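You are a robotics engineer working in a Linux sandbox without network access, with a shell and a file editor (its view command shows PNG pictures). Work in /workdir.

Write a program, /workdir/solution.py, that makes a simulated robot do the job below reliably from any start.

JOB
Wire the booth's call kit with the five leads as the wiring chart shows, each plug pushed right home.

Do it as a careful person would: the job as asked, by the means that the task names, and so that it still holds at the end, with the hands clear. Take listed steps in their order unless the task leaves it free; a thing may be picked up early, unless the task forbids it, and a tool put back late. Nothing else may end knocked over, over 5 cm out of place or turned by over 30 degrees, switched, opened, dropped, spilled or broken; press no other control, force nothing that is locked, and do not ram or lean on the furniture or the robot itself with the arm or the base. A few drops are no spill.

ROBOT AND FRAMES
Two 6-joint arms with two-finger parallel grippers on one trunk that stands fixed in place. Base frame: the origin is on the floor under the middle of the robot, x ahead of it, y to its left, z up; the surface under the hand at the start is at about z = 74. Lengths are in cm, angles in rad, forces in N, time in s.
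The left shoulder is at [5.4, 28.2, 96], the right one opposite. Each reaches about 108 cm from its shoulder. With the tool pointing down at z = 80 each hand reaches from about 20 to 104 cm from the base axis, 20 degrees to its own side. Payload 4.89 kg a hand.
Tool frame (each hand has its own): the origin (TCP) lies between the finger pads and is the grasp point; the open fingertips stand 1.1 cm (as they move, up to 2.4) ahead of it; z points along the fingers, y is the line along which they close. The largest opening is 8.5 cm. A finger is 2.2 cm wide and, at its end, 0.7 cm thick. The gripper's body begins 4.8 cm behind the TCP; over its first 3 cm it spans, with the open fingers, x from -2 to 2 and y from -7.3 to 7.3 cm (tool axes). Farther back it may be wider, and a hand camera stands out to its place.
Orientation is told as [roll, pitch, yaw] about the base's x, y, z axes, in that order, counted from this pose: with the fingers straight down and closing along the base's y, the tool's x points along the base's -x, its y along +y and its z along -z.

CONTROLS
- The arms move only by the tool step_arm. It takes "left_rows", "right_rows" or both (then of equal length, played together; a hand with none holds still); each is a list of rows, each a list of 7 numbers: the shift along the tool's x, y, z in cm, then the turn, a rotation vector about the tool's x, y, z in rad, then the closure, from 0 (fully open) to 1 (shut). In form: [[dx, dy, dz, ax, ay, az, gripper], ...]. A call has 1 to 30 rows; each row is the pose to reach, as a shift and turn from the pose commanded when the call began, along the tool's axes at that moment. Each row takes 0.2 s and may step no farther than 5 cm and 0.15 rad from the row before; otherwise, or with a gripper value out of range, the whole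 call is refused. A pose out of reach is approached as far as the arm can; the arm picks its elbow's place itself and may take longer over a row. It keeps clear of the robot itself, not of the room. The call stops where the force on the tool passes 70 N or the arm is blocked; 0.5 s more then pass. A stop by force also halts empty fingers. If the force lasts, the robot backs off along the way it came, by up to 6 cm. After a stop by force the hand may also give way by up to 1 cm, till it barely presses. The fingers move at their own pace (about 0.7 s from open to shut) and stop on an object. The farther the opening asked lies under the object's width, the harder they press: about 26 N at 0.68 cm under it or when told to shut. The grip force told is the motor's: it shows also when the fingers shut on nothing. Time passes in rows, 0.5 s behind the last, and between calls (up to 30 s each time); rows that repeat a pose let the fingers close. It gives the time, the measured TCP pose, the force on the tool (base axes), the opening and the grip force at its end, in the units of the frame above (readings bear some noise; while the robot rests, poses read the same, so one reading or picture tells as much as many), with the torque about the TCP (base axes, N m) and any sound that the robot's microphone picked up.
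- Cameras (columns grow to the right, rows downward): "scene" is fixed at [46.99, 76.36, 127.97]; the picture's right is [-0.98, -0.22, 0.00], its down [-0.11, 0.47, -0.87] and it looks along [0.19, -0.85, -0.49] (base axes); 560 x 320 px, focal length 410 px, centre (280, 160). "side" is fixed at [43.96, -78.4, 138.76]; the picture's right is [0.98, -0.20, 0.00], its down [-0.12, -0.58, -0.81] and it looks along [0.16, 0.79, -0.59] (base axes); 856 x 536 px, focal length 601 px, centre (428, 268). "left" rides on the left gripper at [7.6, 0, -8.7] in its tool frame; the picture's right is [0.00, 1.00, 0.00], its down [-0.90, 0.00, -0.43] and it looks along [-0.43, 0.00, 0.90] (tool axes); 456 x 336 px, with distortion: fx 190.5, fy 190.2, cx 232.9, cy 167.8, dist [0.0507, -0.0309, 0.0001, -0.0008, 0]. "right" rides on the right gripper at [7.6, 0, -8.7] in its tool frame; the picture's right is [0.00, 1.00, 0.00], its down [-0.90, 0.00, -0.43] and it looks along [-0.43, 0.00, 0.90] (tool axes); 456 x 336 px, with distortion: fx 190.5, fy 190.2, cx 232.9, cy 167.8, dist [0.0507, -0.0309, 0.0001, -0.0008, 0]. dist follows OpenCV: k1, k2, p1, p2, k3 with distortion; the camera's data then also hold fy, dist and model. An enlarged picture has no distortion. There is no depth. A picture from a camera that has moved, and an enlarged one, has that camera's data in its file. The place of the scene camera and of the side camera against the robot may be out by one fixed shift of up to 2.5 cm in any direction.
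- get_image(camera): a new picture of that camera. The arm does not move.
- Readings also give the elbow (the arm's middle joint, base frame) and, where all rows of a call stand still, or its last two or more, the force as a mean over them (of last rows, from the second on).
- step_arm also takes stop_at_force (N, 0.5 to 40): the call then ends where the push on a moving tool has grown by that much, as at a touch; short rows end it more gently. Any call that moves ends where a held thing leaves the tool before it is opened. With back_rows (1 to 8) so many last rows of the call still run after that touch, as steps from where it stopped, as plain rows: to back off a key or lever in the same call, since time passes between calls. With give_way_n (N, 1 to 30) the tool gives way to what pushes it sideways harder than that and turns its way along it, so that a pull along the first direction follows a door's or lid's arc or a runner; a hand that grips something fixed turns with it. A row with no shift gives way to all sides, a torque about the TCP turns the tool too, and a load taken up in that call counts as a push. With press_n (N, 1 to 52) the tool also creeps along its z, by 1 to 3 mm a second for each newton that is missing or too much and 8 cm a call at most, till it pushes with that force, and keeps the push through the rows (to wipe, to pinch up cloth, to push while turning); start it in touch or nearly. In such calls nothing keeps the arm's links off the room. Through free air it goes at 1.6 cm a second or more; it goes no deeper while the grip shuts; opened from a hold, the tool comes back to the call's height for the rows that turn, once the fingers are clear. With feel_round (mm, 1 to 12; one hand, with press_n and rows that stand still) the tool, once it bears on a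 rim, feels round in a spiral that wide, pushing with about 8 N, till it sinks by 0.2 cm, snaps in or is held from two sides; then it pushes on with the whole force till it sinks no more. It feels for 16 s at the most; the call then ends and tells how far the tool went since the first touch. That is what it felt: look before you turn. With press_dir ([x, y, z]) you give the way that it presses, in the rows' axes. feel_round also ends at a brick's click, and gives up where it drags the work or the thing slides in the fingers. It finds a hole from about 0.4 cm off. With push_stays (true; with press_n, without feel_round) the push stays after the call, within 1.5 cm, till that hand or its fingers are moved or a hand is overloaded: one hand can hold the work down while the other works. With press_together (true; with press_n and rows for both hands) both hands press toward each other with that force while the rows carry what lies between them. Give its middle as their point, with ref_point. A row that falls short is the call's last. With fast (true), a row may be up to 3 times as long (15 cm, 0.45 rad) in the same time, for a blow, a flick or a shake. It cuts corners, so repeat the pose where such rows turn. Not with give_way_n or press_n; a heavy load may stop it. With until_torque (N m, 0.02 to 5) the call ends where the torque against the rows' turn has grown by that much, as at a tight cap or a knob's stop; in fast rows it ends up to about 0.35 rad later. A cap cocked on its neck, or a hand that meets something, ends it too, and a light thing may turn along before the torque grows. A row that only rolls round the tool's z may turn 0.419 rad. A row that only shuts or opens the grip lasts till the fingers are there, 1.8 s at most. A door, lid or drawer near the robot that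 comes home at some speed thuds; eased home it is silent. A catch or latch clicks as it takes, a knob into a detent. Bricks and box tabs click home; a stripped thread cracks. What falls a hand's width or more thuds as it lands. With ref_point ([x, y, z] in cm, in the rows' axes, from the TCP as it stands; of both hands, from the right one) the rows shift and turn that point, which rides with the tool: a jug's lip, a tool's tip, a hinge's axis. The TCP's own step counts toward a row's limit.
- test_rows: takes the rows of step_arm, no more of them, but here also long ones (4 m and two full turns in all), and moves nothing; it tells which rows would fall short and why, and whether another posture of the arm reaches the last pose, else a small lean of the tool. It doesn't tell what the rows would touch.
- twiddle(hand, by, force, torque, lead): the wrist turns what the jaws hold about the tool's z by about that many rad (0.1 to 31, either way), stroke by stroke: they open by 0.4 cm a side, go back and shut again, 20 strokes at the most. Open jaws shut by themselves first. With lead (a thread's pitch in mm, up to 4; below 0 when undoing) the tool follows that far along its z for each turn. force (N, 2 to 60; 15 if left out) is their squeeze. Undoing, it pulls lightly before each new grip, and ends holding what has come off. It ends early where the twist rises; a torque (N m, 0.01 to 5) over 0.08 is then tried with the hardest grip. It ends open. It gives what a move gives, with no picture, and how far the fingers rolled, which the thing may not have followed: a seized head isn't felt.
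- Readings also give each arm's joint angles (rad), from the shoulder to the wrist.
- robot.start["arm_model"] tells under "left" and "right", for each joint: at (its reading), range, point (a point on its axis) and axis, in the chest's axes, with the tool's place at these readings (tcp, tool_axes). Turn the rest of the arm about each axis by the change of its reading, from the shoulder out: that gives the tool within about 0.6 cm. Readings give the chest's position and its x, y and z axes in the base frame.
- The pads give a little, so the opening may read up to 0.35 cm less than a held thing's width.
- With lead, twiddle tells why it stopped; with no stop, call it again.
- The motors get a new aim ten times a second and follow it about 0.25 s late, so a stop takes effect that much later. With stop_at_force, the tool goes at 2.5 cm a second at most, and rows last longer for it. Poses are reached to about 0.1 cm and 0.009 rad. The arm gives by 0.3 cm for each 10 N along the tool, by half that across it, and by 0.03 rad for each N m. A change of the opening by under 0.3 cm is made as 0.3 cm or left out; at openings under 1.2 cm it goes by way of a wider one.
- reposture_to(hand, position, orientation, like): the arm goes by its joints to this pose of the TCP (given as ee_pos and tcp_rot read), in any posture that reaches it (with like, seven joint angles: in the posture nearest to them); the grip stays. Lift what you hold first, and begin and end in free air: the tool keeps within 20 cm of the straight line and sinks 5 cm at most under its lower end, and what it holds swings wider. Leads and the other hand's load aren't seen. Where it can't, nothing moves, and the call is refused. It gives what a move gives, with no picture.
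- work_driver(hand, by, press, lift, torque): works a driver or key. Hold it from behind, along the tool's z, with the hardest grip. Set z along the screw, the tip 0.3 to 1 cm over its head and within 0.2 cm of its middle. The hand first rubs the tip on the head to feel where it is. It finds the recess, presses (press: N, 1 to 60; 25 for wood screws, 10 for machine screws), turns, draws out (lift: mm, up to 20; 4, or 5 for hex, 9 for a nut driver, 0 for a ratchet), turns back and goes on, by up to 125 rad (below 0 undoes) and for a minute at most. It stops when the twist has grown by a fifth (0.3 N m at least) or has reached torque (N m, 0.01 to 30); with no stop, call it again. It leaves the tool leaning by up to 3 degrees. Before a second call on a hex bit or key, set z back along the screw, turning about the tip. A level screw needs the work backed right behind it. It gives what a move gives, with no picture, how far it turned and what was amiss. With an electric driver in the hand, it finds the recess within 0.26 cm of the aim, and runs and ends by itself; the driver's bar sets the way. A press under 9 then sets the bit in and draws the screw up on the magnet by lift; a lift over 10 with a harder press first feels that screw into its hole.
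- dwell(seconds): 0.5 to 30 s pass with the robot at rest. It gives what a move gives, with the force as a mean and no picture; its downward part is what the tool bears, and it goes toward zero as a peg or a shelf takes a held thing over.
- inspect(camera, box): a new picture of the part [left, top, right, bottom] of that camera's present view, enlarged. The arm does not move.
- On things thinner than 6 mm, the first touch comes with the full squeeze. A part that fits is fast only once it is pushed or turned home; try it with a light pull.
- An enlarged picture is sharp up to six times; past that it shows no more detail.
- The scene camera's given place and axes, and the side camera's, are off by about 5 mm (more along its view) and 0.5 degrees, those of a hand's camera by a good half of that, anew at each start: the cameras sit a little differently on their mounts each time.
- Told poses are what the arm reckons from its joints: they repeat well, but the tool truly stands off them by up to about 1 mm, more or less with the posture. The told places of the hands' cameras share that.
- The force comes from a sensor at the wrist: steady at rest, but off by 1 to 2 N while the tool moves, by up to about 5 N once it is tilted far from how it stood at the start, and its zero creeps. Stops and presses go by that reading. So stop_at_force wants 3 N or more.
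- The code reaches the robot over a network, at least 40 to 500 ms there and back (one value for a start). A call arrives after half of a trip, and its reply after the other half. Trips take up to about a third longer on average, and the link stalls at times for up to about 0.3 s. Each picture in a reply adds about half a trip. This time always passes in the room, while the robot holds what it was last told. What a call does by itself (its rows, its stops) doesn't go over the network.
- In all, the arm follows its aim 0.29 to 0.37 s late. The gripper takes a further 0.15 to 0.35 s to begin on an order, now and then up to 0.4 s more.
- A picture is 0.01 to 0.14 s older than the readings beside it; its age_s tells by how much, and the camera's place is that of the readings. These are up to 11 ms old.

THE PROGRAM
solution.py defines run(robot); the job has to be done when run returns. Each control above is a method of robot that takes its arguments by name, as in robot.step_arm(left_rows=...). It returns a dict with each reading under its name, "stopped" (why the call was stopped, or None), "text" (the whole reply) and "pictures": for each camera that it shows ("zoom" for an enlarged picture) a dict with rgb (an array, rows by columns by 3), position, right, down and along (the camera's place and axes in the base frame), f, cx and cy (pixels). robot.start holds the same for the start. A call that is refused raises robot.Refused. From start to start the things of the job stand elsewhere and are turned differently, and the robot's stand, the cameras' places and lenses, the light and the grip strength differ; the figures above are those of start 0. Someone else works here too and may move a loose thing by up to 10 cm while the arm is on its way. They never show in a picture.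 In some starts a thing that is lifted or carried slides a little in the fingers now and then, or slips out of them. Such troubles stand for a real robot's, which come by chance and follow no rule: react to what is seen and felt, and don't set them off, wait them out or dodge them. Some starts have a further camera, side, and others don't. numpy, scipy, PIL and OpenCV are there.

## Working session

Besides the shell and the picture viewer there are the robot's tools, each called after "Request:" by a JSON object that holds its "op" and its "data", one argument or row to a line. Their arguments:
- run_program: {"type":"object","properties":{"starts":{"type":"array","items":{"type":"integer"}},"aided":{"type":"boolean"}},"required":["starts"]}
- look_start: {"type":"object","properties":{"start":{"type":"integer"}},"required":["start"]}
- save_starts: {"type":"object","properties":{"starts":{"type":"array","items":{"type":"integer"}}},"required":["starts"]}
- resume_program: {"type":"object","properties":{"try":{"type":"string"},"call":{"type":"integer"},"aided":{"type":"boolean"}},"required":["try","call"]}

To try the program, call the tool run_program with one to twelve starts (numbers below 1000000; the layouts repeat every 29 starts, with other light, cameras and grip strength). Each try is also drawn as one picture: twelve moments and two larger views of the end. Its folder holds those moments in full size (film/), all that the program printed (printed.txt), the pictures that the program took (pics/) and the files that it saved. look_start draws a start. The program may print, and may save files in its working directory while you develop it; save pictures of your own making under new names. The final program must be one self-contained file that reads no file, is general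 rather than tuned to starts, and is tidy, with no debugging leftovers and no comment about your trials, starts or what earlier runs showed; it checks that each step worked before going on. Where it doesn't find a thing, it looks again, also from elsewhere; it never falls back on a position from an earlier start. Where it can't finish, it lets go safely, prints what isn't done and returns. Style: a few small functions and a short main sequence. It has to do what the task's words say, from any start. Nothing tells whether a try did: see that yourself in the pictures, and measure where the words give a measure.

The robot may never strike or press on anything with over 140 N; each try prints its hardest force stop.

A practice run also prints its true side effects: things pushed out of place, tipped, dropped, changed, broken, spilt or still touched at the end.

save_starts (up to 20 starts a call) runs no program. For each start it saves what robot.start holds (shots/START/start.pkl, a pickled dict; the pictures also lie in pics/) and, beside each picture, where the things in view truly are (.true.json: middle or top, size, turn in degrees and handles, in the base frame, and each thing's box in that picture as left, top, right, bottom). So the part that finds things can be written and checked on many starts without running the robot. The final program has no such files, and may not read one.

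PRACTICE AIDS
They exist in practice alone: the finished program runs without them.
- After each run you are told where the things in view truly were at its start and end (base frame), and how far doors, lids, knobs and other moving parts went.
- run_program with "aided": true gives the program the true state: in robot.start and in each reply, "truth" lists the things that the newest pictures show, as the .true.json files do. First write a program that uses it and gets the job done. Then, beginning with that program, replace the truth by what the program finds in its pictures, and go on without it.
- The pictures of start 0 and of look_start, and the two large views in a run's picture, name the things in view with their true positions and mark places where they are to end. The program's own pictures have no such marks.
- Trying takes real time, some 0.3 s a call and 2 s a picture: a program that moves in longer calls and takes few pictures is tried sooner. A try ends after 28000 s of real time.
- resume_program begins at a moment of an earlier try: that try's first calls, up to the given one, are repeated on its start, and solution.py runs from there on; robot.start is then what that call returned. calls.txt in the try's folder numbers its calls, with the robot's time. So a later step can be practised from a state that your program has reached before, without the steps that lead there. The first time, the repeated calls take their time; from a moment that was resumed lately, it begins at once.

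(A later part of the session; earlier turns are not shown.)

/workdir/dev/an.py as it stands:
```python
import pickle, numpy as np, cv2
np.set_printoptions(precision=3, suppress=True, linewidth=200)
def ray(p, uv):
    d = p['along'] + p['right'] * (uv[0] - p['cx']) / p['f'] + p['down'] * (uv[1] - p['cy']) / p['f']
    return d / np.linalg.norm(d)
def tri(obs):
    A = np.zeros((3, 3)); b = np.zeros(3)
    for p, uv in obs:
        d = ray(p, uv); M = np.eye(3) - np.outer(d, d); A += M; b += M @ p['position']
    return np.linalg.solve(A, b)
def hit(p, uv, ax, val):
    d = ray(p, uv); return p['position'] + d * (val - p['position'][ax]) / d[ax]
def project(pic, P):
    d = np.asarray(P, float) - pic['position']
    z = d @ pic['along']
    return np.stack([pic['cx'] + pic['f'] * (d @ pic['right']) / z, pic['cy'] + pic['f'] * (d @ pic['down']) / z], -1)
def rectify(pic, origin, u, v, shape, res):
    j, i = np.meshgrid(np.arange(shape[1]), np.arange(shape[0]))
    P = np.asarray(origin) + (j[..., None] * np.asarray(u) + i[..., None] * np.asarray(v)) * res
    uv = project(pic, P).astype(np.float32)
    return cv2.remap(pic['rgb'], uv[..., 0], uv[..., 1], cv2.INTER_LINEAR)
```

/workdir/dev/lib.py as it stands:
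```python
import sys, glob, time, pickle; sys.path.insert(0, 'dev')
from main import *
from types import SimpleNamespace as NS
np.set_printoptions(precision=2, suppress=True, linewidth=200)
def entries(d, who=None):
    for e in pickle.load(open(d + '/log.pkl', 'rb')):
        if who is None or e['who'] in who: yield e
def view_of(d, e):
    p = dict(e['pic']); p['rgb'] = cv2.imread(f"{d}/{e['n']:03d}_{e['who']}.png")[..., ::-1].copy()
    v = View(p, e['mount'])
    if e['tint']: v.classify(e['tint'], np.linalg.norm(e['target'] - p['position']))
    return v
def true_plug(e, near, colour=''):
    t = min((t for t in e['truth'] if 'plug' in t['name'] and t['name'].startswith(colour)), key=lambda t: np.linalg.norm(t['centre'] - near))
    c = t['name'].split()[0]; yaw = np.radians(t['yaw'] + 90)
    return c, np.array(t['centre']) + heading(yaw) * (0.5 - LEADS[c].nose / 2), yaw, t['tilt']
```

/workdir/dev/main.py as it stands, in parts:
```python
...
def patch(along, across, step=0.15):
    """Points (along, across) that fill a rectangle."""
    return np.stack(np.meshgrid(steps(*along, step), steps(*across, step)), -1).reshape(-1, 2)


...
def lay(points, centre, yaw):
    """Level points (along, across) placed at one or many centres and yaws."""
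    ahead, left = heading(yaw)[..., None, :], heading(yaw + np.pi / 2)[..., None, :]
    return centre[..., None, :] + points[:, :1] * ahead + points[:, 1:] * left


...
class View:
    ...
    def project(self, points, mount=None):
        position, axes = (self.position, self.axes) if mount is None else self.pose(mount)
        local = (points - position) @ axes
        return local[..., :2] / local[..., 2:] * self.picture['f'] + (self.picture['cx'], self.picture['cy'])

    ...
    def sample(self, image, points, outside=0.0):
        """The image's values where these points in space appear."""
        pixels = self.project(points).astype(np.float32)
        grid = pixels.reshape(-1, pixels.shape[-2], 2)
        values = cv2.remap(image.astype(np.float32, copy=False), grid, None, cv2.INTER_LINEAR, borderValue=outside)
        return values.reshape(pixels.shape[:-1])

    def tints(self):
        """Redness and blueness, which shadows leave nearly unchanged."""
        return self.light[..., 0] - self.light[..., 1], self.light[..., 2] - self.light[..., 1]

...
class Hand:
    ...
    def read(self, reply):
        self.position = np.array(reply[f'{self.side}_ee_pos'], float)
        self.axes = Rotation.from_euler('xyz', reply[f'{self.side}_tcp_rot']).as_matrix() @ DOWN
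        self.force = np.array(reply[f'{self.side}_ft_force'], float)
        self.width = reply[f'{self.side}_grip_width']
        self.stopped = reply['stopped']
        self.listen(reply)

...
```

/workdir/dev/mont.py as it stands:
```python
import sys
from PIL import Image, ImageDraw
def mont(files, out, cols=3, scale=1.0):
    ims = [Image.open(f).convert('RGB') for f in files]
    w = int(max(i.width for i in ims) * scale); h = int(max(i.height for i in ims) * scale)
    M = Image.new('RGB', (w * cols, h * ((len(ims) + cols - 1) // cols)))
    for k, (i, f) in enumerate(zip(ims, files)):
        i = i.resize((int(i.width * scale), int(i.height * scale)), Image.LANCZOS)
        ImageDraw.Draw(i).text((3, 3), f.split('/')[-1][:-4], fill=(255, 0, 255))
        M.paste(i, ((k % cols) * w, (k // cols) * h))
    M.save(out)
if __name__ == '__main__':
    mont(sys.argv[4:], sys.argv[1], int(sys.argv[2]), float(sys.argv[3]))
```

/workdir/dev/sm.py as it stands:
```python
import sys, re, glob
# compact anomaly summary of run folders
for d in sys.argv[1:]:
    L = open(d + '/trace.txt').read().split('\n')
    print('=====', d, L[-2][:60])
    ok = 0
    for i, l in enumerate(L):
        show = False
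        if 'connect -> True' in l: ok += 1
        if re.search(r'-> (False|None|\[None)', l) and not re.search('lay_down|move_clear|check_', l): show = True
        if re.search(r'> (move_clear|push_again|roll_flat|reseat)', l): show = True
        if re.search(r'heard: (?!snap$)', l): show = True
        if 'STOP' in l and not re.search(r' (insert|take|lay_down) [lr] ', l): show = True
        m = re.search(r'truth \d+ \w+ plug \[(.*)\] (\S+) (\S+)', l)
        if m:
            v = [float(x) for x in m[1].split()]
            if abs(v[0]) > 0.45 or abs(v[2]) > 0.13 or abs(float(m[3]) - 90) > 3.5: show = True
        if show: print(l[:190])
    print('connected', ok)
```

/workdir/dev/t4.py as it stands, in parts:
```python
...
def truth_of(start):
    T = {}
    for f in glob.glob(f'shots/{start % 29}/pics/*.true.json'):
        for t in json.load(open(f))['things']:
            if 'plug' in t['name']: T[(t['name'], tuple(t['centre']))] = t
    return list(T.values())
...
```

```bash
cd /workdir; python dev/sm.py runs/011_start{1,3,4,6,7,8} | cut -c1-200
```

```text
===== runs/011_start1 [349 552s] real time 638
[72 87s]    truth 29 blue plug [ 0.01  0.05 -0.22] 1.0 98 [79.3, 81.3]
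[348 552s]       look_down r [74.0, -34.78, 94.99] [0.065, -0.004, -0.014] F [2.6, 4.1, 0.4] w 5.04 2.2 STOP stopped in row 3 (right hand): the force on the tool passed its limit at 79 N (th
connected 10
===== runs/011_start3 [383 700s] real time 738
[277 489s] > move_clear right black(62.27,8.47,22;0.72) #69 [56.46  6.34 74.28] 
[322 578s] > move_clear right black(60.11,12.15,27;0.81) #77 [49.46 15.77 74.28] 
[382 700s]       look_down r [74.03, -44.63, 95.02] [0.073, 0.002, -0.007] F [1.2, 3.3, 0.7] w 4.75 0.4 STOP stopped in row 3 (right hand): the force on the tool passed its limit at 79 N (th
connected 10
===== runs/011_start4 [437 724s] real time 858
[120 183s] insert left [79.28 31.03 80.03] [81.56 30.9  77.98] 1.000 -> False
[123 193s] connect -> False
[128 199s] plug_in_socket left SUPPLY: OUT -> None
[354 595s] insert left [79.32 31.01 80.04] [81.56 30.9  77.98] 1.000 -> False
[357 604s] connect -> False
[362 611s] plug_in_socket left SUPPLY: OUT -> None
[436 724s]       look_down r [84.12, -44.96, 94.91] [0.063, 0.007, -0.002] F [2.1, 3.2, 1.1] w 5.48 2.8 STOP stopped in row 3 (right hand): the force on the tool passed its limit at 78 N (th
connected 10
===== runs/011_start6 [370 563s] real time 637
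[126 170s]    truth 40 blue plug [-0.47  0.05 -0.01] 0.0 89 [79.8, 81.2]
[282 426s] > move_clear right black(72.02,-9.31,14;0.59) #69 [ 71.53 -13.05  74.33] 
[369 563s]       look_down r [84.05, -44.99, 95.09] [0.059, 0.0, 0.0] F [1.0, 4.6, 2.5] w 5.4 2.8 STOP stopped in row 3 (right hand): the force on the tool passed its limit at 106 N (the rea
connected 10
===== runs/011_start7 [496 786s] real time 872
[149 220s] insert left [74.25  2.38 80.04] [76.5   2.44 77.98] 1.000 -> False
[152 230s] connect -> False
[157 237s] plug_in_socket left HUB: POWER -> None
[276 439s]    truth 65 blue plug [-0.11 -0.09  0.13] 0.0 86 [79.7, 81.4]
[296 468s] > move_clear right yellow(74.84,-42.52,-13;0.68) #69 [ 66.5  -44.84  74.28] 
[340 545s] > move_clear right yellow(74.82,-52.32,-0;0.94) #77 [ 66.5  -48.3   74.28] 
[384 619s] > move_clear right green(69.99,-22.15,-5;0.68) #85 [ 64.5  -18.86  74.28] 
[390 630s]       move_clear r [65.03, -22.02, 76.62] [0.002, -0.002, 0.024] F [-0.9, -0.8, 0.1] w 0.27 33.9 STOP
[391 632s]       move_clear r [65.07, -22.0, 81.01] [0.002, -0.002, 0.024] F [-0.6, -0.7, -0.3] w 0.27 33.8  heard: pop
[410 660s] plug_in_socket right HUB: USB -> None
[412 662s] plug_in_socket right SCREEN: VIDEO -> None
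[417 667s]       look_down r [79.12, -49.5, 95.11] [0.073, -0.002, -0.011] F [-0.2, 3.5, 1.3] w 4.51 0.4 STOP stopped in row 3 (right hand): the force on the tool passed its limit at 78 N (t
[495 786s]       look_down r [79.1, -49.55, 95.09] [0.075, 0.007, -0.012] F [1.0, 2.3, 0.9] w 4.64 0.4 STOP stopped in row 3 (right hand): the force on the tool passed its limit at 79 N (the
connected 11
===== runs/011_start8 [481 792s] real time 947
[169 256s] > move_clear left green(63.26,-5.17,22;0.90) #48 [ 61.38 -10.29  74.3 ] 
[270 439s] insert left [74.15  3.6  80.12] [76.38  3.46 78.  ] 0.900 -> False
[273 448s] connect -> False
[278 454s] plug_in_socket left HUB: USB -> None
[341 561s] insert left [74.05  3.59 80.09] [76.38  3.46 78.  ] 0.900 -> False
[344 572s] connect -> False
[349 578s] plug_in_socket left HUB: USB -> None
[356 589s] > move_clear left blue(70.34,5.08,-22;0.98) #76 [66.38  1.21 74.3 ] 
[383 647s]    truth 80 blue plug [-0.03 -0.03  0.05] 0.0 85 [79.7, 81.4]
[480 792s]       look_down r [78.93, -35.24, 95.69] [0.077, -0.007, -0.003] F [0.3, 4.0, 1.9] w 4.92 1.2 STOP stopped in row 3 (right hand): the force on the tool passed its limit at 76 N (t
connected 10
```

```bash
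cd /workdir && ls runs/011_start1/film | head -20; grep -h "truth\|plug_ends" runs/011_start1/trace.txt | head -4; python dev/mont.py v/m.png 3 0.95 runs/011_start1/$(ls runs/011_start1 | grep plug_in | tail -1) runs/011_start5/027_overview.png runs/011_start5/028_overview.png runs/011_start9/027_overview.png runs/011_start7/027_overview.png runs/011_start7/028_overview.png; ls runs/011_start{5,9,7} | grep -m9 -E "02[5-9]"
```

```text
00_0s.png
01_23s.png
02_54s.png
03_79s.png
04_104s.png
05_132s.png
06_175s.png
07_226s.png
08_287s.png
09_360s.png
10_469s.png
11_552s.png
[72 87s]    truth 29 blue plug [ 0.01  0.05 -0.22] 1.0 98 [79.3, 81.3]
[72 87s] plug_ends left blue [-0.33 -0.    2.14] -> [0.110 [-1.56  1.98]]
[102 140s]    truth 34 black plug [-0.09  0.08  0.05] 0.0 88 [79.9, 81.3]
[102 140s] plug_ends left black [-0.35 -0.    2.22] -> [0.140 [-0.92  4.  ]]
025_learn_table_tint.png
026_overview.png
027_overview.png
028_close_look.png
029_plug_ends.png
025_sight.png
026_learn_table_tint.png
027_overview.png
028_overview.pngTraceback (most recent call last):
  File "/workdir/dev/mont.py", line 13, in <module>
    mont(sys.argv[4:], sys.argv[1], int(sys.argv[2]), float(sys.argv[3]))
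    ~~~~^^^^^^^^^^^^^^^^^^^^^^^^^^^^^^^^^^^^^^^^^^^^^^^^^^^^^^^^^^^^^^^^^
  File "/workdir/dev/mont.py", line 4, in mont
    ims = [Image.open(f).convert('RGB') for f in files]
           ~~~~~~~~~~^^^
    fp = builtins.open(filename, "rb")
FileNotFoundError: [Errno 2] No such file or directory: 'runs/011_start5/028_overview.png'
```

```bash
cd /workdir && f(){ ls runs/$1/*$2* | sed -n "$3p"; }; python dev/mont.py v/m.png 3 0.95 $(f 011_start1 plug_in '$') $(f 011_start5 overview 1) $(f 011_start5 overview 2) $(f 011_start9 overview 1) $(f 011_start7 overview 1) $(f 011_start7 overview 2); python dev/mont.py v/n.png 2 1.1 runs/011_start1/film/11_552s.png runs/011_start8/film/11*.png runs/011_start5/film/11*.png runs/011_start3/film/11*.png
```

```text
(no output)
```

View /workdir/v/m.png

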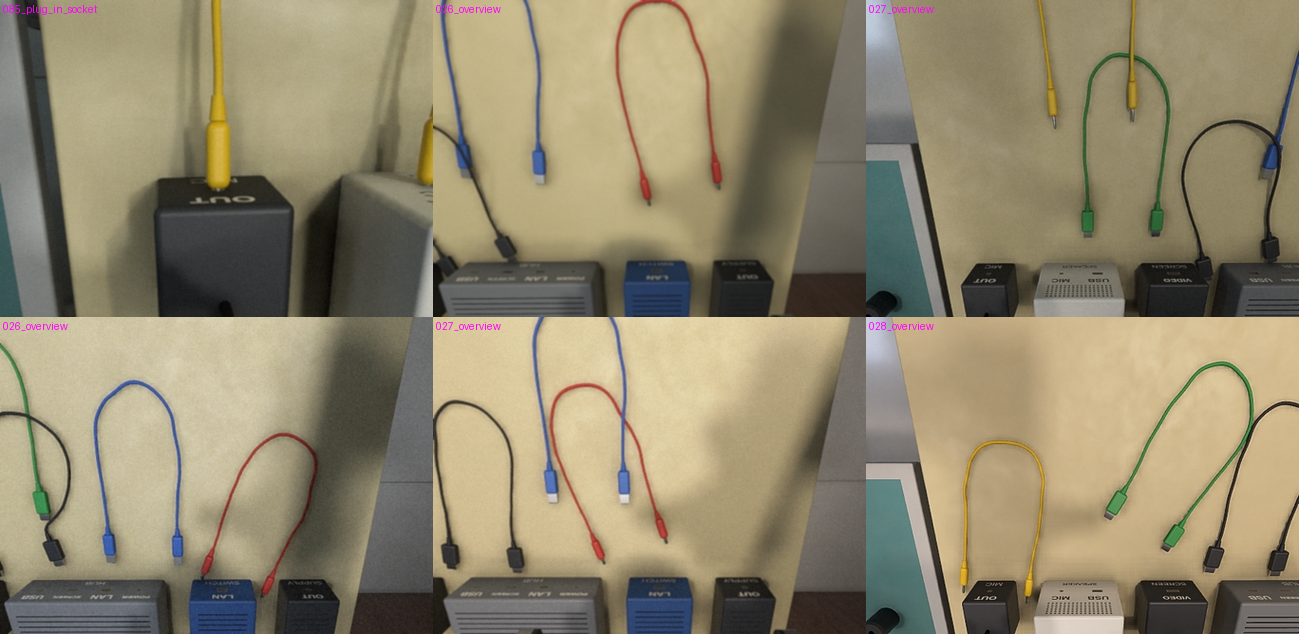

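View /workdir/v/n.png

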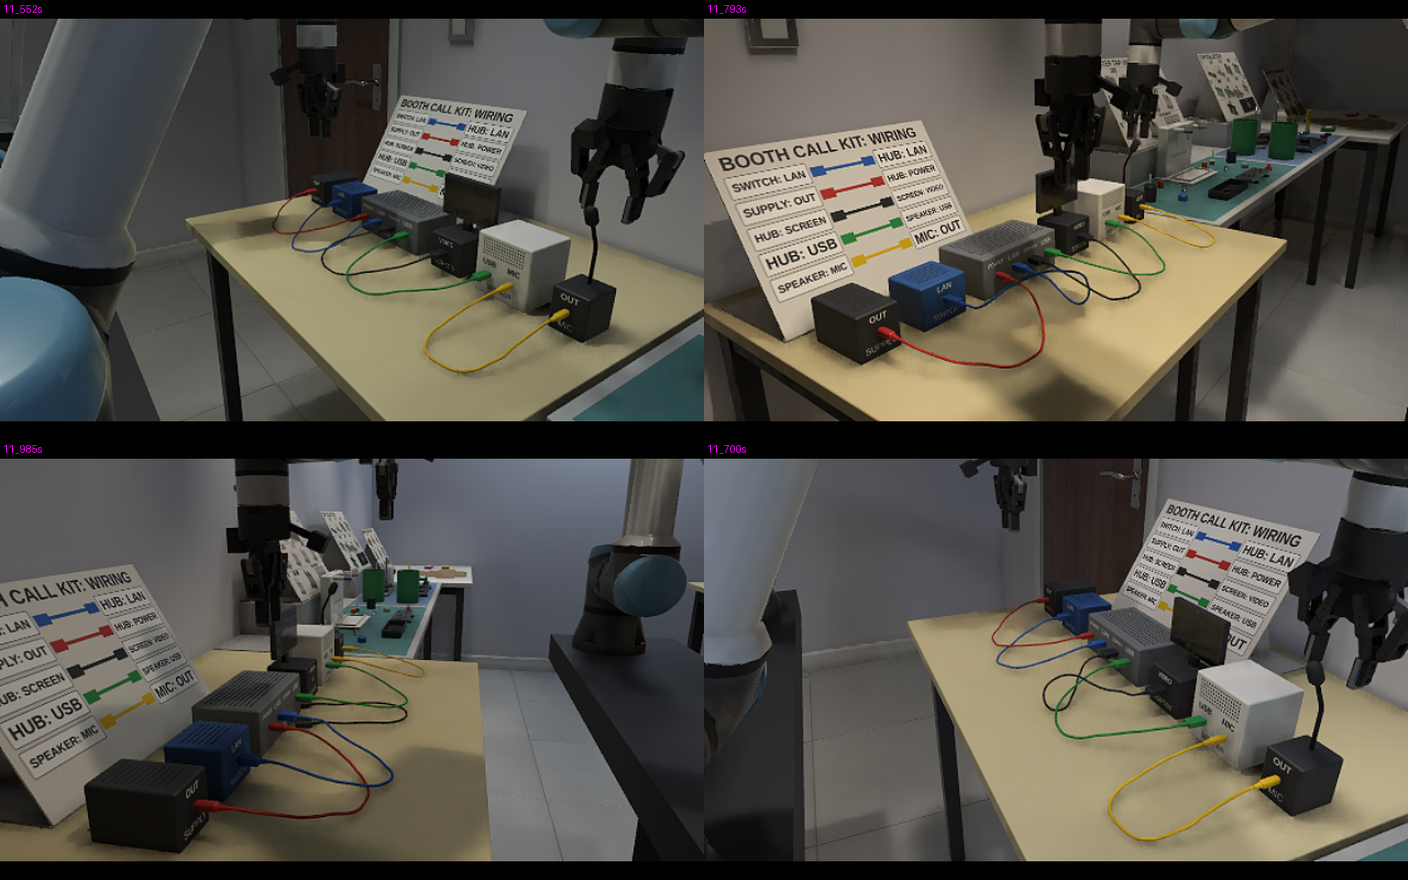

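```bash
cd /workdir && cat > dev/tr.sh <<'E'
#!/bin/bash
# tr.sh run from to [width]
awk -F'[][ ]' -v a=$2 -v b=$3 '$2>=a && $2<=b' runs/$1/trace.txt | cut -c1-${4:-170}
E
chmod +x dev/tr.sh; grep survey runs/011_start4/trace.txt; dev/tr.sh 011_start4 95 120; echo; dev/tr.sh 011_start4 331 340;  echo; grep survey runs/011_start8/trace.txt; dev/tr.sh 011_start8 255 271; echo;  dev/tr.sh 011_start7 126 135
```

```text
[26 28s] survey left [-0.09 -0.08  0.28] [ 0.05 -0.25  0.01] face 81.56 table 73.98 [18.9  18.89 18.89 18.89 18.89 18.88]
[57 63s] survey right [ 0.14 -0.21  0.13] [-0.15 -0.04 -0.05] face 81.37 table 74.04 [19.02 19.04 19.02 19.03 19.05 19.04 19.04 19.03]
[95 138s] take left G(74.9,34.2,45,l0.2,w1.2) 73.978 -> True
[98 144s]    truth 35 red plug [ 0.1  -0.04  0.05] 0.0 90 [79.9, 81.1]
[98 144s] plug_ends left red [-0.36 -0.    2.17] -> [-0.130 [-1.42  2.14]]
[99 148s]       insert l [77.67, 31.05, 80.0] [0.0, -0.201, 0.002] F [-0.6, 1.6, 0.5] w 1.2 30.1 
[100 149s]       insert l [77.66, 31.05, 80.0] [0.0, -0.201, 0.002] F [-0.1, 1.2, 1.0] w 1.2 30.3 
[101 152s]       insert l [78.5, 30.99, 80.02] [0.0, -0.197, 0.002] F [2.0, 0.9, 0.7] w 1.2 29.7 STOP
[102 154s]       insert l [77.97, 31.01, 80.02] [0.0, -0.195, 0.002] F [0.0, 0.8, 0.7] w 1.2 29.5 
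[103 155s]       insert l [77.69, 31.02, 80.21] [0.0, -0.195, 0.002] F [0.4, 0.5, 0.3] w 1.2 29.8 
[104 157s]       insert l [78.22, 31.04, 80.1] [-0.002, -0.192, 0.0] F [-0.1, -0.3, 0.5] w 1.2 29.7 STOP
[105 158s]       insert l [77.71, 31.05, 80.23] [-0.002, -0.204, 0.0] F [0.5, 0.8, 0.8] w 1.2 29.5 
[106 159s]       insert l [77.73, 31.07, 79.92] [0.003, -0.211, -0.002] F [0.3, 0.4, 0.4] w 1.2 29.6 
[107 162s]       insert l [78.39, 31.0, 79.96] [0.003, -0.209, -0.002] F [-1.5, 1.3, 0.7] w 1.2 29.6 STOP
[108 163s]       insert l [77.97, 31.04, 79.94] [0.003, -0.211, -0.002] F [0.2, 0.4, 0.5] w 1.2 30.1 
[109 164s]       insert l [77.76, 31.25, 79.94] [-0.002, -0.204, 0.0] F [0.1, 1.0, 0.2] w 1.2 29.9 
[110 166s]       insert l [78.25, 31.04, 80.0] [-0.003, -0.204, -0.004] F [-1.4, -2.0, 1.3] w 1.2 29.1 STOP
[111 168s]       insert l [77.77, 31.24, 80.0] [-0.002, -0.204, 0.0] F [0.8, 1.2, 1.2] w 1.2 29.7 
[112 169s]       insert l [77.68, 31.02, 80.0] [0.005, -0.197, -0.002] F [0.5, 1.4, 0.2] w 1.2 29.8 
[113 172s]       insert l [78.52, 30.99, 80.0] [0.003, -0.197, 0.005] F [1.4, 0.5, -0.3] w 1.2 29.7 STOP
[114 173s]       insert l [78.01, 31.0, 80.02] [0.004, -0.196, 0.005] F [-0.2, 1.4, 0.6] w 1.2 30.0 
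[115 174s]       insert l [77.65, 31.09, 80.49] [-0.002, -0.201, -0.002] F [0.6, 1.1, 0.9] w 1.2 30.1 
[116 177s]       insert l [78.18, 31.04, 80.49] [-0.004, -0.195, -0.004] F [-0.6, 0.8, 0.5] w 1.2 29.8 STOP
[117 178s]       insert l [77.74, 31.07, 80.47] [-0.004, -0.195, -0.004] F [0.9, 0.6, 0.4] w 1.2 29.7 
[118 179s]       insert l [77.69, 31.01, 79.57] [0.002, -0.201, 0.005] F [0.4, -0.1, 0.7] w 1.2 29.8 
[119 181s]       insert l [78.17, 31.08, 79.63] [0.003, -0.201, 0.005] F [-0.5, 1.1, -0.1] w 1.2 29.7 STOP
[120 183s]       insert l [77.7, 31.05, 79.64] [0.003, -0.203, 0.005] F [0.0, 1.0, 0.2] w 1.2 29.7 
[120 183s] insert left [79.28 31.03 80.03] [81.56 30.9  77.98] 1.000 -> False

[332 557s]    truth 75 red plug [ 0.12 -0.01  0.07] 0.0 90 [79.8, 81.1]
[332 557s] plug_ends left red [-0.31  0.    2.17] -> [-0.110 [-1.32  2.18]]
[333 561s]       insert l [77.73, 31.0, 80.05] [-0.002, -0.201, 0.002] F [0.0, 0.8, 0.4] w 1.2 30.1 
[334 562s]       insert l [77.72, 31.0, 80.04] [-0.002, -0.201, 0.002] F [0.0, 1.0, 0.5] w 1.2 29.7 
[335 565s]       insert l [78.39, 30.98, 80.05] [-0.002, -0.201, 0.002] F [-2.0, 1.2, 0.6] w 1.2 29.5 STOP
[336 566s]       insert l [77.93, 31.02, 79.97] [-0.002, -0.201, 0.002] F [0.8, 1.5, 0.2] w 1.2 29.9 
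[337 567s]       insert l [77.78, 31.0, 80.19] [-0.002, -0.201, 0.002] F [0.3, 1.2, 0.3] w 1.2 29.6 
[338 570s]       insert l [78.5, 31.02, 80.11] [-0.002, -0.194, 0.0] F [1.7, 1.5, -0.4] w 1.2 30.1 STOP
[339 571s]       insert l [77.93, 31.09, 80.24] [0.004, -0.201, 0.0] F [0.1, 1.5, 0.6] w 1.2 29.5 
[340 572s]       insert l [77.67, 31.07, 80.01] [0.004, -0.199, 0.0] F [-0.1, 1.9, 0.6] w 1.2 29.6 

[29 29s] survey left [-0.05 -0.05  0.01] [-0.19  0.24  0.03] face 76.38 table 74.00 [28.84 28.85 28.87 28.86 28.86 28.86 28.87]
[56 58s] survey right [0.03 0.1  0.02] [ 0.    0.23 -0.04] face 76.40 table 73.98 [29.03 29.03 29.04 29.05 29.05 29.06]
[255 416s]       insert l [72.99, 3.57, 80.29] [0.003, -0.206, -0.005] F [0.9, 0.0, -0.2] w 1.68 33.8 
[256 416s]       insert l [72.65, 3.63, 80.03] [-0.003, -0.211, 0.005] F [1.0, 0.3, -0.2] w 1.68 33.9 
[257 418s]       insert l [73.16, 3.62, 80.04] [-0.003, -0.213, 0.005] F [1.0, 0.6, 1.0] w 1.68 33.9 STOP
[258 420s]       insert l [72.63, 3.63, 79.97] [-0.003, -0.211, 0.005] F [1.5, 0.4, 0.1] w 1.68 33.6 
[259 421s]       insert l [72.68, 3.8, 80.11] [-0.001, -0.199, -0.003] F [0.6, -0.1, -0.3] w 1.68 33.8 
[260 423s]       insert l [73.51, 3.66, 80.09] [-0.003, -0.2, -0.005] F [3.2, -1.8, -0.7] w 1.68 34.3 STOP
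[261 425s]       insert l [72.93, 3.78, 80.09] [-0.001, -0.199, -0.003] F [0.8, 0.6, -0.3] w 1.68 33.9 
[262 426s]       insert l [72.57, 3.52, 80.08] [0.005, -0.194, 0.003] F [0.9, 0.8, -0.6] w 1.68 33.5 
[263 428s]       insert l [73.42, 3.53, 80.14] [0.005, -0.19, 0.004] F [-0.8, 0.6, -0.4] w 1.68 33.6 STOP
[264 430s]       insert l [72.92, 3.5, 80.11] [-0.002, -0.196, 0.005] F [1.0, 0.8, -0.4] w 1.68 33.6 
[265 431s]       insert l [72.61, 3.58, 80.49] [-0.003, -0.208, -0.004] F [1.0, 0.3, -0.5] w 1.68 33.6 
[266 433s]       insert l [73.17, 3.6, 80.49] [-0.003, -0.208, -0.004] F [-0.2, 0.5, -0.3] w 1.68 34.2 STOP
[267 434s]       insert l [72.72, 3.59, 80.49] [-0.003, -0.208, -0.004] F [1.3, 0.7, -0.3] w 1.68 33.8 
[268 435s]       insert l [72.72, 3.61, 79.72] [-0.002, -0.195, 0.005] F [0.7, 0.4, 0.0] w 1.68 34.2 
[269 438s]       insert l [73.18, 3.59, 79.73] [-0.002, -0.195, 0.005] F [0.1, 0.1, -0.2] w 1.68 33.5 STOP
[270 439s]       insert l [72.76, 3.59, 79.77] [-0.002, -0.195, 0.005] F [1.2, 0.3, -0.1] w 1.68 33.6 
[270 439s] insert left [74.15  3.6  80.12] [76.38  3.46 78.  ] 0.900 -> False
[271 441s] > lay_down left G(64.1,2.5,0,l0.2,w1.7)

[127 183s]    truth 40 red plug [-0.02 -0.06 -0.02] 0.0 90 [79.9, 81.1]
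[127 183s] plug_ends left red [-0.33  0.    2.17] -> [0.060 [-1.46  1.82]]
[128 187s]       insert l [72.59, 2.37, 79.98] [-0.003, -0.203, 0.002] F [-0.3, -0.6, 0.1] w 1.2 33.7 
[129 188s]       insert l [72.6, 2.37, 80.0] [-0.003, -0.204, 0.002] F [-0.2, -0.6, 0.3] w 1.2 33.8 
[130 191s]       insert l [73.23, 2.41, 80.02] [-0.002, -0.204, 0.004] F [-0.6, 1.7, 0.9] w 1.2 33.8 STOP
[131 192s]       insert l [72.79, 2.33, 80.09] [-0.003, -0.204, 0.002] F [0.8, 0.0, 0.8] w 1.2 34.3 
[132 193s]       insert l [72.67, 2.37, 80.29] [0.0, -0.196, 0.002] F [0.8, 0.4, 0.3] w 1.2 33.9 
[133 196s]       insert l [73.5, 2.41, 80.08] [0.001, -0.19, -0.002] F [-1.6, 0.0, -2.7] w 1.2 33.9 STOP
[134 197s]       insert l [73.07, 2.32, 80.23] [0.0, -0.196, -0.002] F [0.2, -0.1, -0.2] w 1.2 34.0 
[135 198s]       insert l [72.66, 2.27, 80.0] [-0.004, -0.202, 0.0] F [-0.5, 0.1, 0.4] w 1.2 33.2 
```

```bash
cd /workdir && cat > dev/t8.py <<'E'
from lib import *
import re
rows = {}
for d in sorted(glob.glob('runs/011_*')):
    L = open(d + '/trace.txt').read().split('\n')
    for a, b in zip(L, L[1:]):
        m = re.search(r'truth (\d+) (\w+) plug \[(.*)\] (\S+) (\S+)', a)
        if m:
            e = re.search(r'-> \[(\S+) \[(.*)\]\]', b)
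            v = [float(x) for x in m[3].split()]; ends = [float(x) for x in e[2].split()] if e else [np.nan] * 2
            rows.setdefault(m[2], []).append((d[-1] + '/' + m[1], v[0], v[2], float(m[5]), *ends))
for c, R in rows.items():
    print(c)
    print(' | '.join(f'{n} s{s:.2f} u{u:.2f} t{t:.0f} r{r - s:.2f} f{f - s:.2f}' for n, s, u, t, r, f in R))
E
python dev/t8.py; python dev/mont.py v/m.png 4 0.7 runs/011_start4/035_* runs/011_start4/075_* runs/011_start7/040_* runs/011_start1/029_* runs/011_start1/034_* runs/011_start6/040_* runs/011_start7/065_* runs/011_start8/080_*
```

```text
blue
1/29 s0.01 u-0.22 t98 r-1.57 f1.97 | 1/49 s-0.10 u-0.00 t90 r-1.12 f4.10 | 3/55 s0.08 u0.06 t90 r-1.72 f2.14 | 3/73 s0.04 u-0.02 t91 r-1.70 f3.96 | 4/45 s-0.02 u-0.05 t89 r-1.64 f4.02 | 4/80 s-0.01 u0.04 t90 r-1.69 f2.19 | 5/49 s0.11 u0.04 t90 r-1.81 f3.89 | 5/75 s-0.12 u-0.04 t90 r-1.78 f2.04 | 6/40 s-0.47 u-0.01 t89 r-1.51 f4.47 | 6/45 s-0.39 u-0.02 t90 r-1.55 f2.07 | 7/50 s-0.08 u0.06 t90 r-1.78 f2.18 | 7/65 s-0.11 u0.13 t86 r-1.21 f4.11 | 8/39 s0.10 u0.04 t90 r-1.10 f3.90 | 8/80 s-0.03 u0.05 t85 r-0.89 f1.95 | 9/44 s-0.04 u0.00 t90 r-1.38 f4.04 | 9/49 s0.01 u0.02 t90 r-1.73 f2.11
black
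1/34 s-0.09 u0.05 t88 r-0.83 f4.09 | 1/74 s-0.08 u0.04 t90 r-0.98 f2.10 | 3/40 s0.03 u-0.02 t90 r-1.17 f3.97 | 3/81 s0.09 u0.02 t90 r-1.15 f3.91 | 4/40 s-0.09 u-0.04 t90 r-1.05 f2.21 | 4/65 s-0.14 u-0.01 t90 r-1.02 f2.02 | 6/60 s-0.20 u-0.03 t90 r-1.04 f4.20 | 6/78 s-0.06 u0.05 t90 r-1.06 f4.06 | 7/30 s-0.12 u-0.05 t90 r-1.06 f4.12 | 7/35 s0.00 u-0.01 t90 r-1.06 f2.50 | 7/99 s-0.16 u0.03 t89 r-0.94 f2.10 | 8/29 s0.01 u-0.02 t90 r-0.81 f3.99 | 8/34 s-0.25 u0.02 t90 r-1.05 f1.93 | 9/29 s-0.22 u-0.00 t90 r-1.04 f4.22 | 9/39 s-0.22 u-0.00 t90 r-1.14 f4.22
red
1/39 s-0.02 u-0.08 t90 r-1.56 f1.70 | 1/54 s-0.03 u-0.01 t89 r-1.55 f1.79 | 3/30 s0.02 u0.06 t90 r-1.46 f1.82 | 3/50 s-0.03 u0.07 t90 r-1.47 f1.83 | 4/30 s0.04 u0.02 t90 r-1.48 f1.86 | 4/35 s0.10 u0.05 t90 r-1.52 f2.04 | 4/75 s0.12 u0.07 t90 r-1.44 f2.06 | 4/85 s0.13 u0.09 t90 r-1.49 f2.03 | 5/39 s0.12 u0.04 t90 r-1.54 f1.74 | 5/44 s0.18 u0.10 t90 r-1.48 f1.82 | 6/30 s-0.34 u0.00 t90 r-1.26 f1.88 | 6/55 s-0.40 u-0.01 t90 r-1.26 f1.82 | 7/40 s-0.02 u-0.02 t90 r-1.44 f1.84 | 7/55 s-0.02 u0.04 t90 r-1.46 f1.84 | 7/60 s0.02 u0.08 t90 r-1.42 f1.86 | 8/57 s0.08 u0.01 t90 r-1.64 f1.74 | 8/85 s-0.09 u-0.00 t90 r-1.57 f1.71 | 9/34 s-0.00 u-0.08 t93 r-1.62 f1.74
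green
1/44 s0.03 u0.04 t90 r-1.71 f1.99 | 1/59 s-0.05 u-0.08 t90 r-1.75 f1.97 | 3/35 s0.09 u0.02 t90 r-1.83 f2.01 | 3/45 s0.14 u0.07 t90 r-1.82 f2.00 | 4/60 s0.01 u-0.02 t90 r-1.79 f1.85 | 4/70 s0.00 u-0.03 t90 r-1.74 f1.96 | 5/29 s0.03 u0.04 t90 r-1.75 f2.03 | 5/34 s0.09 u-0.02 t90 r-1.81 f1.99 | 5/54 s-0.03 u0.04 t90 r-1.75 f2.01 | 6/35 s-0.02 u-0.04 t90 r-1.78 f1.92 | 6/50 s-0.01 u0.04 t90 r-1.75 f1.93 | 7/45 s0.05 u0.05 t90 r-1.73 f2.03 | 7/104 s-0.12 u-0.04 t90 r-1.74 f1.98 | 8/44 s0.02 u0.01 t93 r-1.86 f1.90 | 8/62 s0.20 u0.02 t90 r-1.80 f1.88 | 8/72 s0.08 u0.03 t89 r-1.66 f1.98 | 8/90 s0.14 u0.05 t88 r-1.68 f1.96 | 9/64 s-0.09 u0.05 t90 r-1.69 f1.95 | 9/69 s-0.12 u-0.01 t90 r-1.66 f2.02
yellow
1/64 s0.05 u0.01 t90 r-1.49 f1.73 | 1/69 s-0.11 u0.04 t92 r-1.47 f1.77 | 3/60 s0.13 u0.10 t90 r-1.61 f1.85 | 3/65 s0.17 u0.05 t90 r-1.69 f1.65 | 4/50 s0.07 u-0.02 t90 r-1.59 f1.67 | 4/55 s0.06 u0.01 t90 r-1.54 f1.70 | 5/65 s0.05 u0.00 t90 r-1.55 f1.75 | 5/70 s0.08 u0.06 t90 r-1.60 f1.72 | 6/65 s0.11 u-0.03 t91 r-1.57 f1.69 | 6/73 s0.14 u0.05 t88 r-1.54 f1.64 | 7/73 s0.02 u0.06 t90 r-1.52 f1.74 | 7/81 s0.13 u0.03 t90 r-1.53 f1.83 | 8/52 s-0.07 u0.05 t90 r-1.53 f1.67 | 8/67 s-0.03 u0.06 t90 r-1.47 f1.75 | 9/54 s-0.07 u0.00 t90 r-1.41 f1.75 | 9/59 s-0.03 u0.05 t90 r-1.47 f1.71
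```

View /workdir/v/m.png

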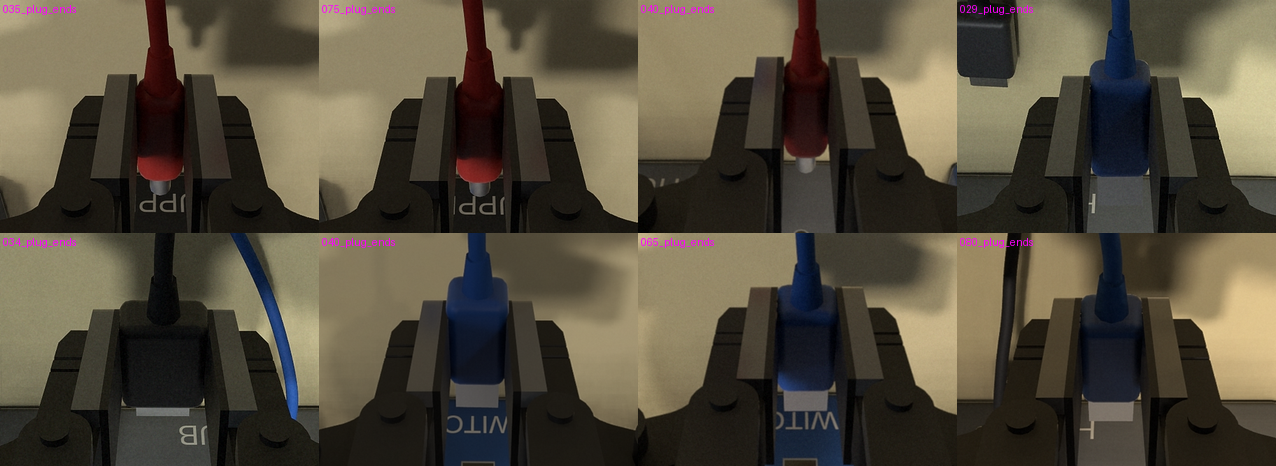

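```bash
cd /workdir && grep -h survey runs/011_start{1,3,5,6,7,9}/trace.txt | cut -c1-130; cat > dev/t9.py <<'E'
from lib import *
import re
from t4 import truth_of
F = {}
for d in sorted(glob.glob('runs/01[01]_*')):
    L = open(d + '/trace.txt').read().split('\n')
    for a, b in zip(L, L[1:]):
        m = re.search(r'> connect \w+ (\w+)', a)
        if m: c = m[1]
        if 'heard: snap' in b and 'push_home' in a:
            F.setdefault(c, []).append(-float(re.search(r'F \[(\S+),', a)[1]))
for c in F: print(c, np.sort(F[c]))
import json
for s in range(29):
    T = truth_of(s)
    A = pickle.load(open(f'shots/{s}/start.pkl', 'rb'))
    ch = [t['centre'] for f in glob.glob(f'shots/{s}/pics/*.true.json') for t in json.load(open(f))['things'] if t['name'] in ('tap bonnet',)]
    face = ch[0][0] - 6.5 if ch else None
    print(s, face, ch and ch[0][1] + 80, len(T), ' '.join(f"{t['name'][:3]}{t['centre'][0] - (face or 0):.1f}/{t['yaw']+90:.0f}" for t in T if face is None or t['centre'][0] - face > -4.5 or t['centre'][0]-face < -24) if face else '')
E
python dev/t9.py
```

```text
[29 30s] survey left [ 0.02 -0.15  0.03] [ 0.14 -0.07 -0.11] face 71.44 table 74.03 [29.   29.   28.99 29.   29.01 28.97 28.99]
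[56 60s] survey right [-0.05  0.04  0.06] [-0.14 -0.12  0.08] face 71.47 table 73.99 [28.99 28.98 28.98 28.97 28.99 28.98]
[27 33s] survey left [-0.09  0.34 -0.02] [-0.15  0.13  0.04] face 71.46 table 73.98 [18.96 18.96 18.95 18.97 18.97 18.96]
[58 72s] survey right [-0.03 -0.06  0.42] [-0.17 -0.05  0.03] face 71.41 table 73.98 [18.99 19.01 18.99 18.97 19.   18.98 19.01 19
[27 26s] survey left [-0.03  0.25 -0.01] [ 0.04 -0.06  0.06] face 66.47 table 73.97 [24.09 24.07 24.06 24.05 24.08 24.06]
[56 54s] survey right [-0.27  0.01  0.26] [-0.01  0.02 -0.02] face 66.50 table 73.98 [24.05 24.07 24.05 24.08 24.05 24.07 24.07]
[26 26s] survey left [-0.12  0.17 -0.3 ] [-0.09  0.1  -0.06] face 81.53 table 74.03 [18.89 18.92 18.91 18.91 18.91 18.87]
[57 57s] survey right [ 0.25  0.06 -0.04] [ 0.1   0.05 -0.04] face 81.43 table 74.02 [18.9  18.9  18.86 18.86 18.89 18.91 18.89 18
[27 28s] survey left [-0.16  0.26 -0.27] [-0.05 -0.12  0.03] face 76.50 table 73.98 [14.06 14.07 14.04 14.05 14.04 14.06]
[58 62s] survey right [ 0.07 -0.15  0.11] [ 0.02  0.11 -0.01] face 76.47 table 73.99 [14.15 14.15 14.16 14.15 14.16 14.13 14.16 14
[26 23s] survey left [0.13 0.06 0.04] [ 0.    0.12 -0.09] face 76.43 table 74.01 [24.03 24.03 24.04 24.05 24.06 24.03]
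[55 51s] survey right [-0.    0.13 -0.  ] [-0.17  0.14 -0.07] face 76.47 table 73.99 [23.97 24.01 23.96 23.99 23.98 23.98 24.  ]
green [ 8.5 12.1 13.4 13.5 13.5 14.1 14.5 14.6 14.7 14.7 14.8 14.8 14.9 14.9 14.9 15.  15.8 15.9 15.9 16.3]
blue [ 7.5 12.4 12.7 12.9 13.5 13.8 13.8 13.9 14.1 14.2 14.3 14.4 14.5 14.8 14.8 14.9 15.7 16.2 16.7 19. ]
yellow [12.3 12.4 12.8 13.2 13.3 13.7 14.1 14.1 14.1 14.5 14.7 15.  15.3 15.4 15.5 15.6 15.7 15.7 15.9 17.5]
red [ 7.8 12.1 13.  13.1 13.4 13.4 13.9 14.  14.  14.1 14.2 14.5 14.7 14.7 14.9 15.3 15.5 15.6 15.9]
black [12.1 12.4 13.1 13.2 13.3 13.4 13.4 14.2 14.3 14.7 14.7 15.1 15.3 15.3 15.4 15.4 15.6 15.9 16. ]
0 None [] 10 
1 71.5 29.0 10 blu-3.5/27
2 None [] 10 
3 None [] 10 
4 None [] 10 
5 66.5 24.0 10 bla-2.5/18 bla0.6/18
6 None [] 10 
7 None [] 10 
8 76.5 29.0 10 bla-3.3/3 bla-2.8/3
9 None [] 10 
10 66.5 34.0 10 
11 None [] 10 
12 None [] 10 
13 None [] 10 
14 66.5 19.0 10 yel-4.4/-3
15 None [] 10 
16 None [] 10 
17 None [] 10 
18 None [] 10 
19 None [] 10 
20 None [] 10 
21 None [] 10 
22 None [] 10 
23 None [] 10 
24 None [] 10 
25 86.5 29.0 10 
26 None [] 10 
27 None [] 10 
28 None [] 10 
```

```bash
cd /workdir && cat > dev/t10.py <<'E'
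from lib import *
import re
for d in sorted(glob.glob(sys.argv[1])):
    E = {e['n']: e for e in entries(d)}
    out = {}
    for l in open(d + '/trace.txt'):
        m = re.search(r'close_look (\w+) .* -> \[(\w+)\((\S+),(\S+),(\S+);(\S+)\) #(\d+)', l)
        if m and int(m[7]) in E:
            e = E[int(m[7])]; p = np.array([float(m[3]), float(m[4]), 74.5])
            c, tc, yaw, tilt = true_plug(e, p, m[2])
            if float(m[6]) > 0.8: out.setdefault(m[1], []).append(f'{c[:3]}{p[0]-tc[0]:+.2f}{p[1]-tc[1]:+.2f}')
    for k, v in out.items(): print(d[-7:], k[0], *v[:7])
E
python dev/t10.py 'runs/011_*'; python dev/mont.py v/m.png 4 0.6 runs/011_start6/00[1-5]_*  runs/011_start6/029_* runs/011_start6/039_* runs/011_start6/044_*
```

```text
_start1 l blu-0.03-0.03 bla+0.15-0.05 red-0.02+0.01 blu+0.05+0.02 red+0.08-0.04 gre-0.00-0.06
_start1 r gre+0.05-0.14 yel-0.09-0.05 yel+0.01-0.03 bla+0.14-0.10
_start3 l red-0.07-0.02 red+0.00-0.03 blu-0.04+0.10 blu-0.06+0.03
_start3 r gre-0.13-0.05 bla+0.02+0.00 gre-0.16-0.04 yel-0.19-0.00 yel-0.20+0.02 bla+0.07+0.03 bla-0.06-0.02
_start4 l red-0.05-0.13 red-0.03-0.19 blu+0.06-0.11 red-0.01-0.12 blu+0.06-0.14 red+0.00-0.11
_start4 r bla+0.09+0.03 yel-0.00+0.08 yel-0.00+0.12 gre-0.01+0.05 bla+0.12+0.05 gre+0.09+0.06
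_start5 r gre-0.05+0.05 gre-0.07+0.04 gre+0.00-0.03 yel-0.04+0.04 yel-0.12+0.04 yel-0.08-0.08
_start5 l red-0.04-0.11 red-0.03-0.10 blu-0.07-0.12 blu+0.00-0.06 blu-0.01-0.11
_start6 l red+0.42-0.06 blu+0.50-0.06 blu+0.48-0.03 red+0.42-0.13
_start6 r gre+0.01-0.03 gre+0.00-0.06 bla+0.18-0.07 yel-0.08-0.08 yel+0.02-0.14 bla+0.00-0.11
_start7 r bla+0.06+0.31 bla+0.09+0.30 gre+0.03+0.26 blu+0.05+0.25 yel-0.06+0.18 yel-0.58+0.18 yel+0.03+0.19
_start7 l red-0.06+0.01 red-0.03+0.08 red-0.04+0.16 blu+0.03+0.15
_start8 l bla-0.04-0.19 blu-0.12-0.17 gre-0.09-0.19 red-0.10-0.19 gre-0.10-0.18 gre-0.04-0.12 blu-0.02-0.17
_start8 r bla+0.16-0.00 gre+0.08-0.04 yel-0.04-0.01 yel+0.09-0.05
_start9 r bla+0.20-0.04 yel+0.04-0.06 yel+0.06-0.07 gre+0.17-0.03 gre+0.11-0.04
_start9 l red-0.01+0.05 bla+0.19+0.06 blu+0.03+0.00 blu-0.02-0.00
```

View /workdir/v/m.png

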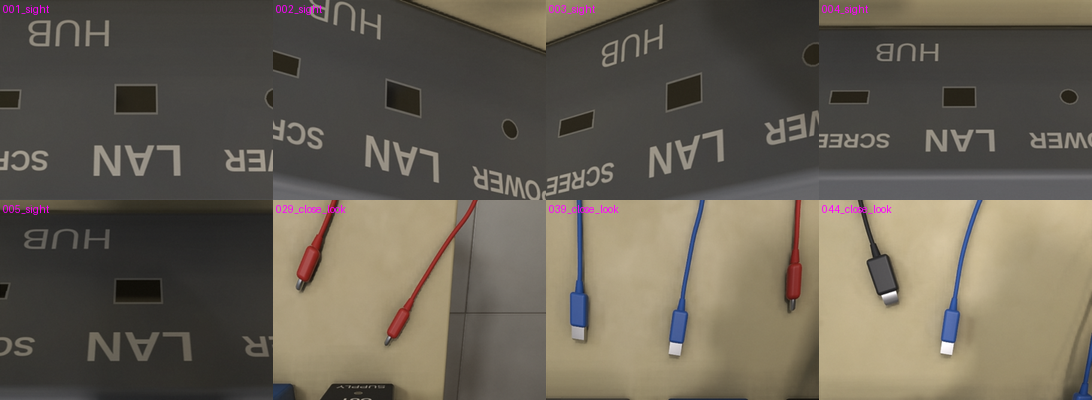

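```bash
cd /workdir && cat > dev/t11.py <<'E'
from lib import *
for d in sorted(glob.glob(sys.argv[1])):
    S = {}
    for e in entries(d, ['overview', 'close_look']):
        v = view_of(d, e); r, b = (t - z for t, z in zip(v.tints(), e['tint'])); g = v.light.mean(2); g = g - np.median(g)
        for t in e['truth']:
            if 'plug' in t['name'] and t['centre'][2] < 75 and t['name'][:2] == 'bl':
                p = np.array([t['centre']], float); u = v.project(p)[0]
                if 15 < u[0] < 440 and 15 < u[1] < 320:
                    pts = lay(patch((-0.8, 0.8), (-0.3, 0.3)), p[0], np.radians(np.array(t['yaw'] + 90)))
                    S.setdefault((e['side'], t['name'][:4]), []).append([np.median(v.sample(x, pts)) for x in (b - r, b, g)])
        tint = e['tint']; S.setdefault((e['side'], 'tint'), tint)
    for side in ('left', 'right'):
        print(d[-7:], side[0], np.array(S[side, 'tint']), *(f"{c} {np.percentile(S[side, c], 10, axis=0)} {np.percentile(S[side, c], 90, axis=0)}" for c in ('blac', 'blue') if (side, c) in S))
E
python dev/t11.py 'runs/01[01]_*'
```

```text
_start0 l [ 0.12 -0.32] blac [ 0.3   0.24 -0.77] [ 0.33  0.26 -0.73] blue [ 1.01  0.69 -0.29] [ 1.22  0.77 -0.2 ]
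_start0 r [ 0.17 -0.35] blac [ 0.26  0.22 -0.95] [ 0.28  0.24 -0.58]
start31 l [ 0.13 -0.24] blac [ 0.31  0.23 -0.89] [ 0.31  0.24 -0.85] blue [ 0.91  0.61 -0.23] [ 1.04  0.67 -0.14]
start31 r [ 0.06 -0.21] blac [ 0.28  0.23 -1.02] [ 0.3   0.24 -0.5 ] blue [ 0.94  0.63 -0.15] [ 0.94  0.63 -0.15]
_start1 l [ 0.04 -0.22] blac [ 0.32  0.25 -0.96] [ 0.34  0.26 -0.81] blue [ 0.96  0.65 -0.32] [ 1.16  0.71 -0.15]
_start1 r [ 0.05 -0.26] blac [ 0.31  0.25 -1.02] [ 0.33  0.25 -0.91]
_start3 l [ 0.07 -0.2 ] blac [-0.39  0.2  -0.85] [ 0.33  0.25 -0.53] blue [ 1.04  0.67 -0.27] [ 1.15  0.72 -0.19]
_start3 r [ 0.13 -0.25] blac [ 0.18  0.21 -0.96] [ 0.28  0.23 -0.71] blue [ 0.91  0.61 -0.14] [ 0.93  0.63 -0.11]
_start4 l [ 0.07 -0.21] blac [ 0.31  0.24 -0.78] [ 0.32  0.25 -0.76] blue [ 0.97  0.65 -0.23] [ 1.1   0.7  -0.16]
_start4 r [ 0.08 -0.22] blac [ 0.31  0.24 -0.98] [ 0.32  0.25 -0.72] blue [ 0.96  0.65 -0.1 ] [ 0.96  0.65 -0.1 ]
_start5 l [ 0.08 -0.28] blac [ 0.33  0.25 -1.06] [ 0.36  0.27 -0.66] blue [ 0.99  0.66 -0.75] [ 1.16  0.74 -0.23]
_start5 r [ 0.07 -0.26] blac [ 0.33  0.26 -1.28] [ 0.35  0.28 -1.24] blue [ 0.97  0.67 -0.51] [ 1.22  0.77 -0.18]
_start6 l [ 0.08 -0.22] blac [ 0.31  0.17 -1.24] [ 0.35  0.26 -0.77] blue [ 0.98  0.65 -0.35] [ 1.17  0.73 -0.29]
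_start6 r [ 0.06 -0.23] blac [ 0.31  0.25 -1.14] [ 0.32  0.26 -0.69]
_start7 l [ 0.09 -0.24] blac [ 0.32  0.25 -1.23] [ 0.34  0.28 -0.98] blue [ 0.99  0.64 -0.54] [ 1.18  0.74 -0.18]
_start7 r [ 0.12 -0.26] blac [ 0.28  0.22 -1.09] [ 0.3   0.24 -0.55] blue [ 1.12  0.71 -0.45] [ 1.13  0.72 -0.28]
_start8 l [ 0.1  -0.29] blac [ 0.28  0.24 -0.96] [ 0.29  0.24 -0.71] blue [ 1.1   0.7  -0.61] [ 1.31  0.77 -0.23]
_start8 r [ 0.1  -0.32] blac [ 0.3   0.24 -1.03] [ 0.31  0.25 -0.7 ] blue [ 1.26  0.76 -0.47] [ 1.34  0.78 -0.42]
_start9 l [ 0.05 -0.18] blac [ 0.33  0.25 -0.96] [ 0.34  0.26 -0.92] blue [ 1.04  0.68 -0.36] [ 1.26  0.76 -0.27]
_start9 r [ 0.09 -0.22] blac [ 0.3   0.24 -1.09] [ 0.33  0.26 -0.71]
```

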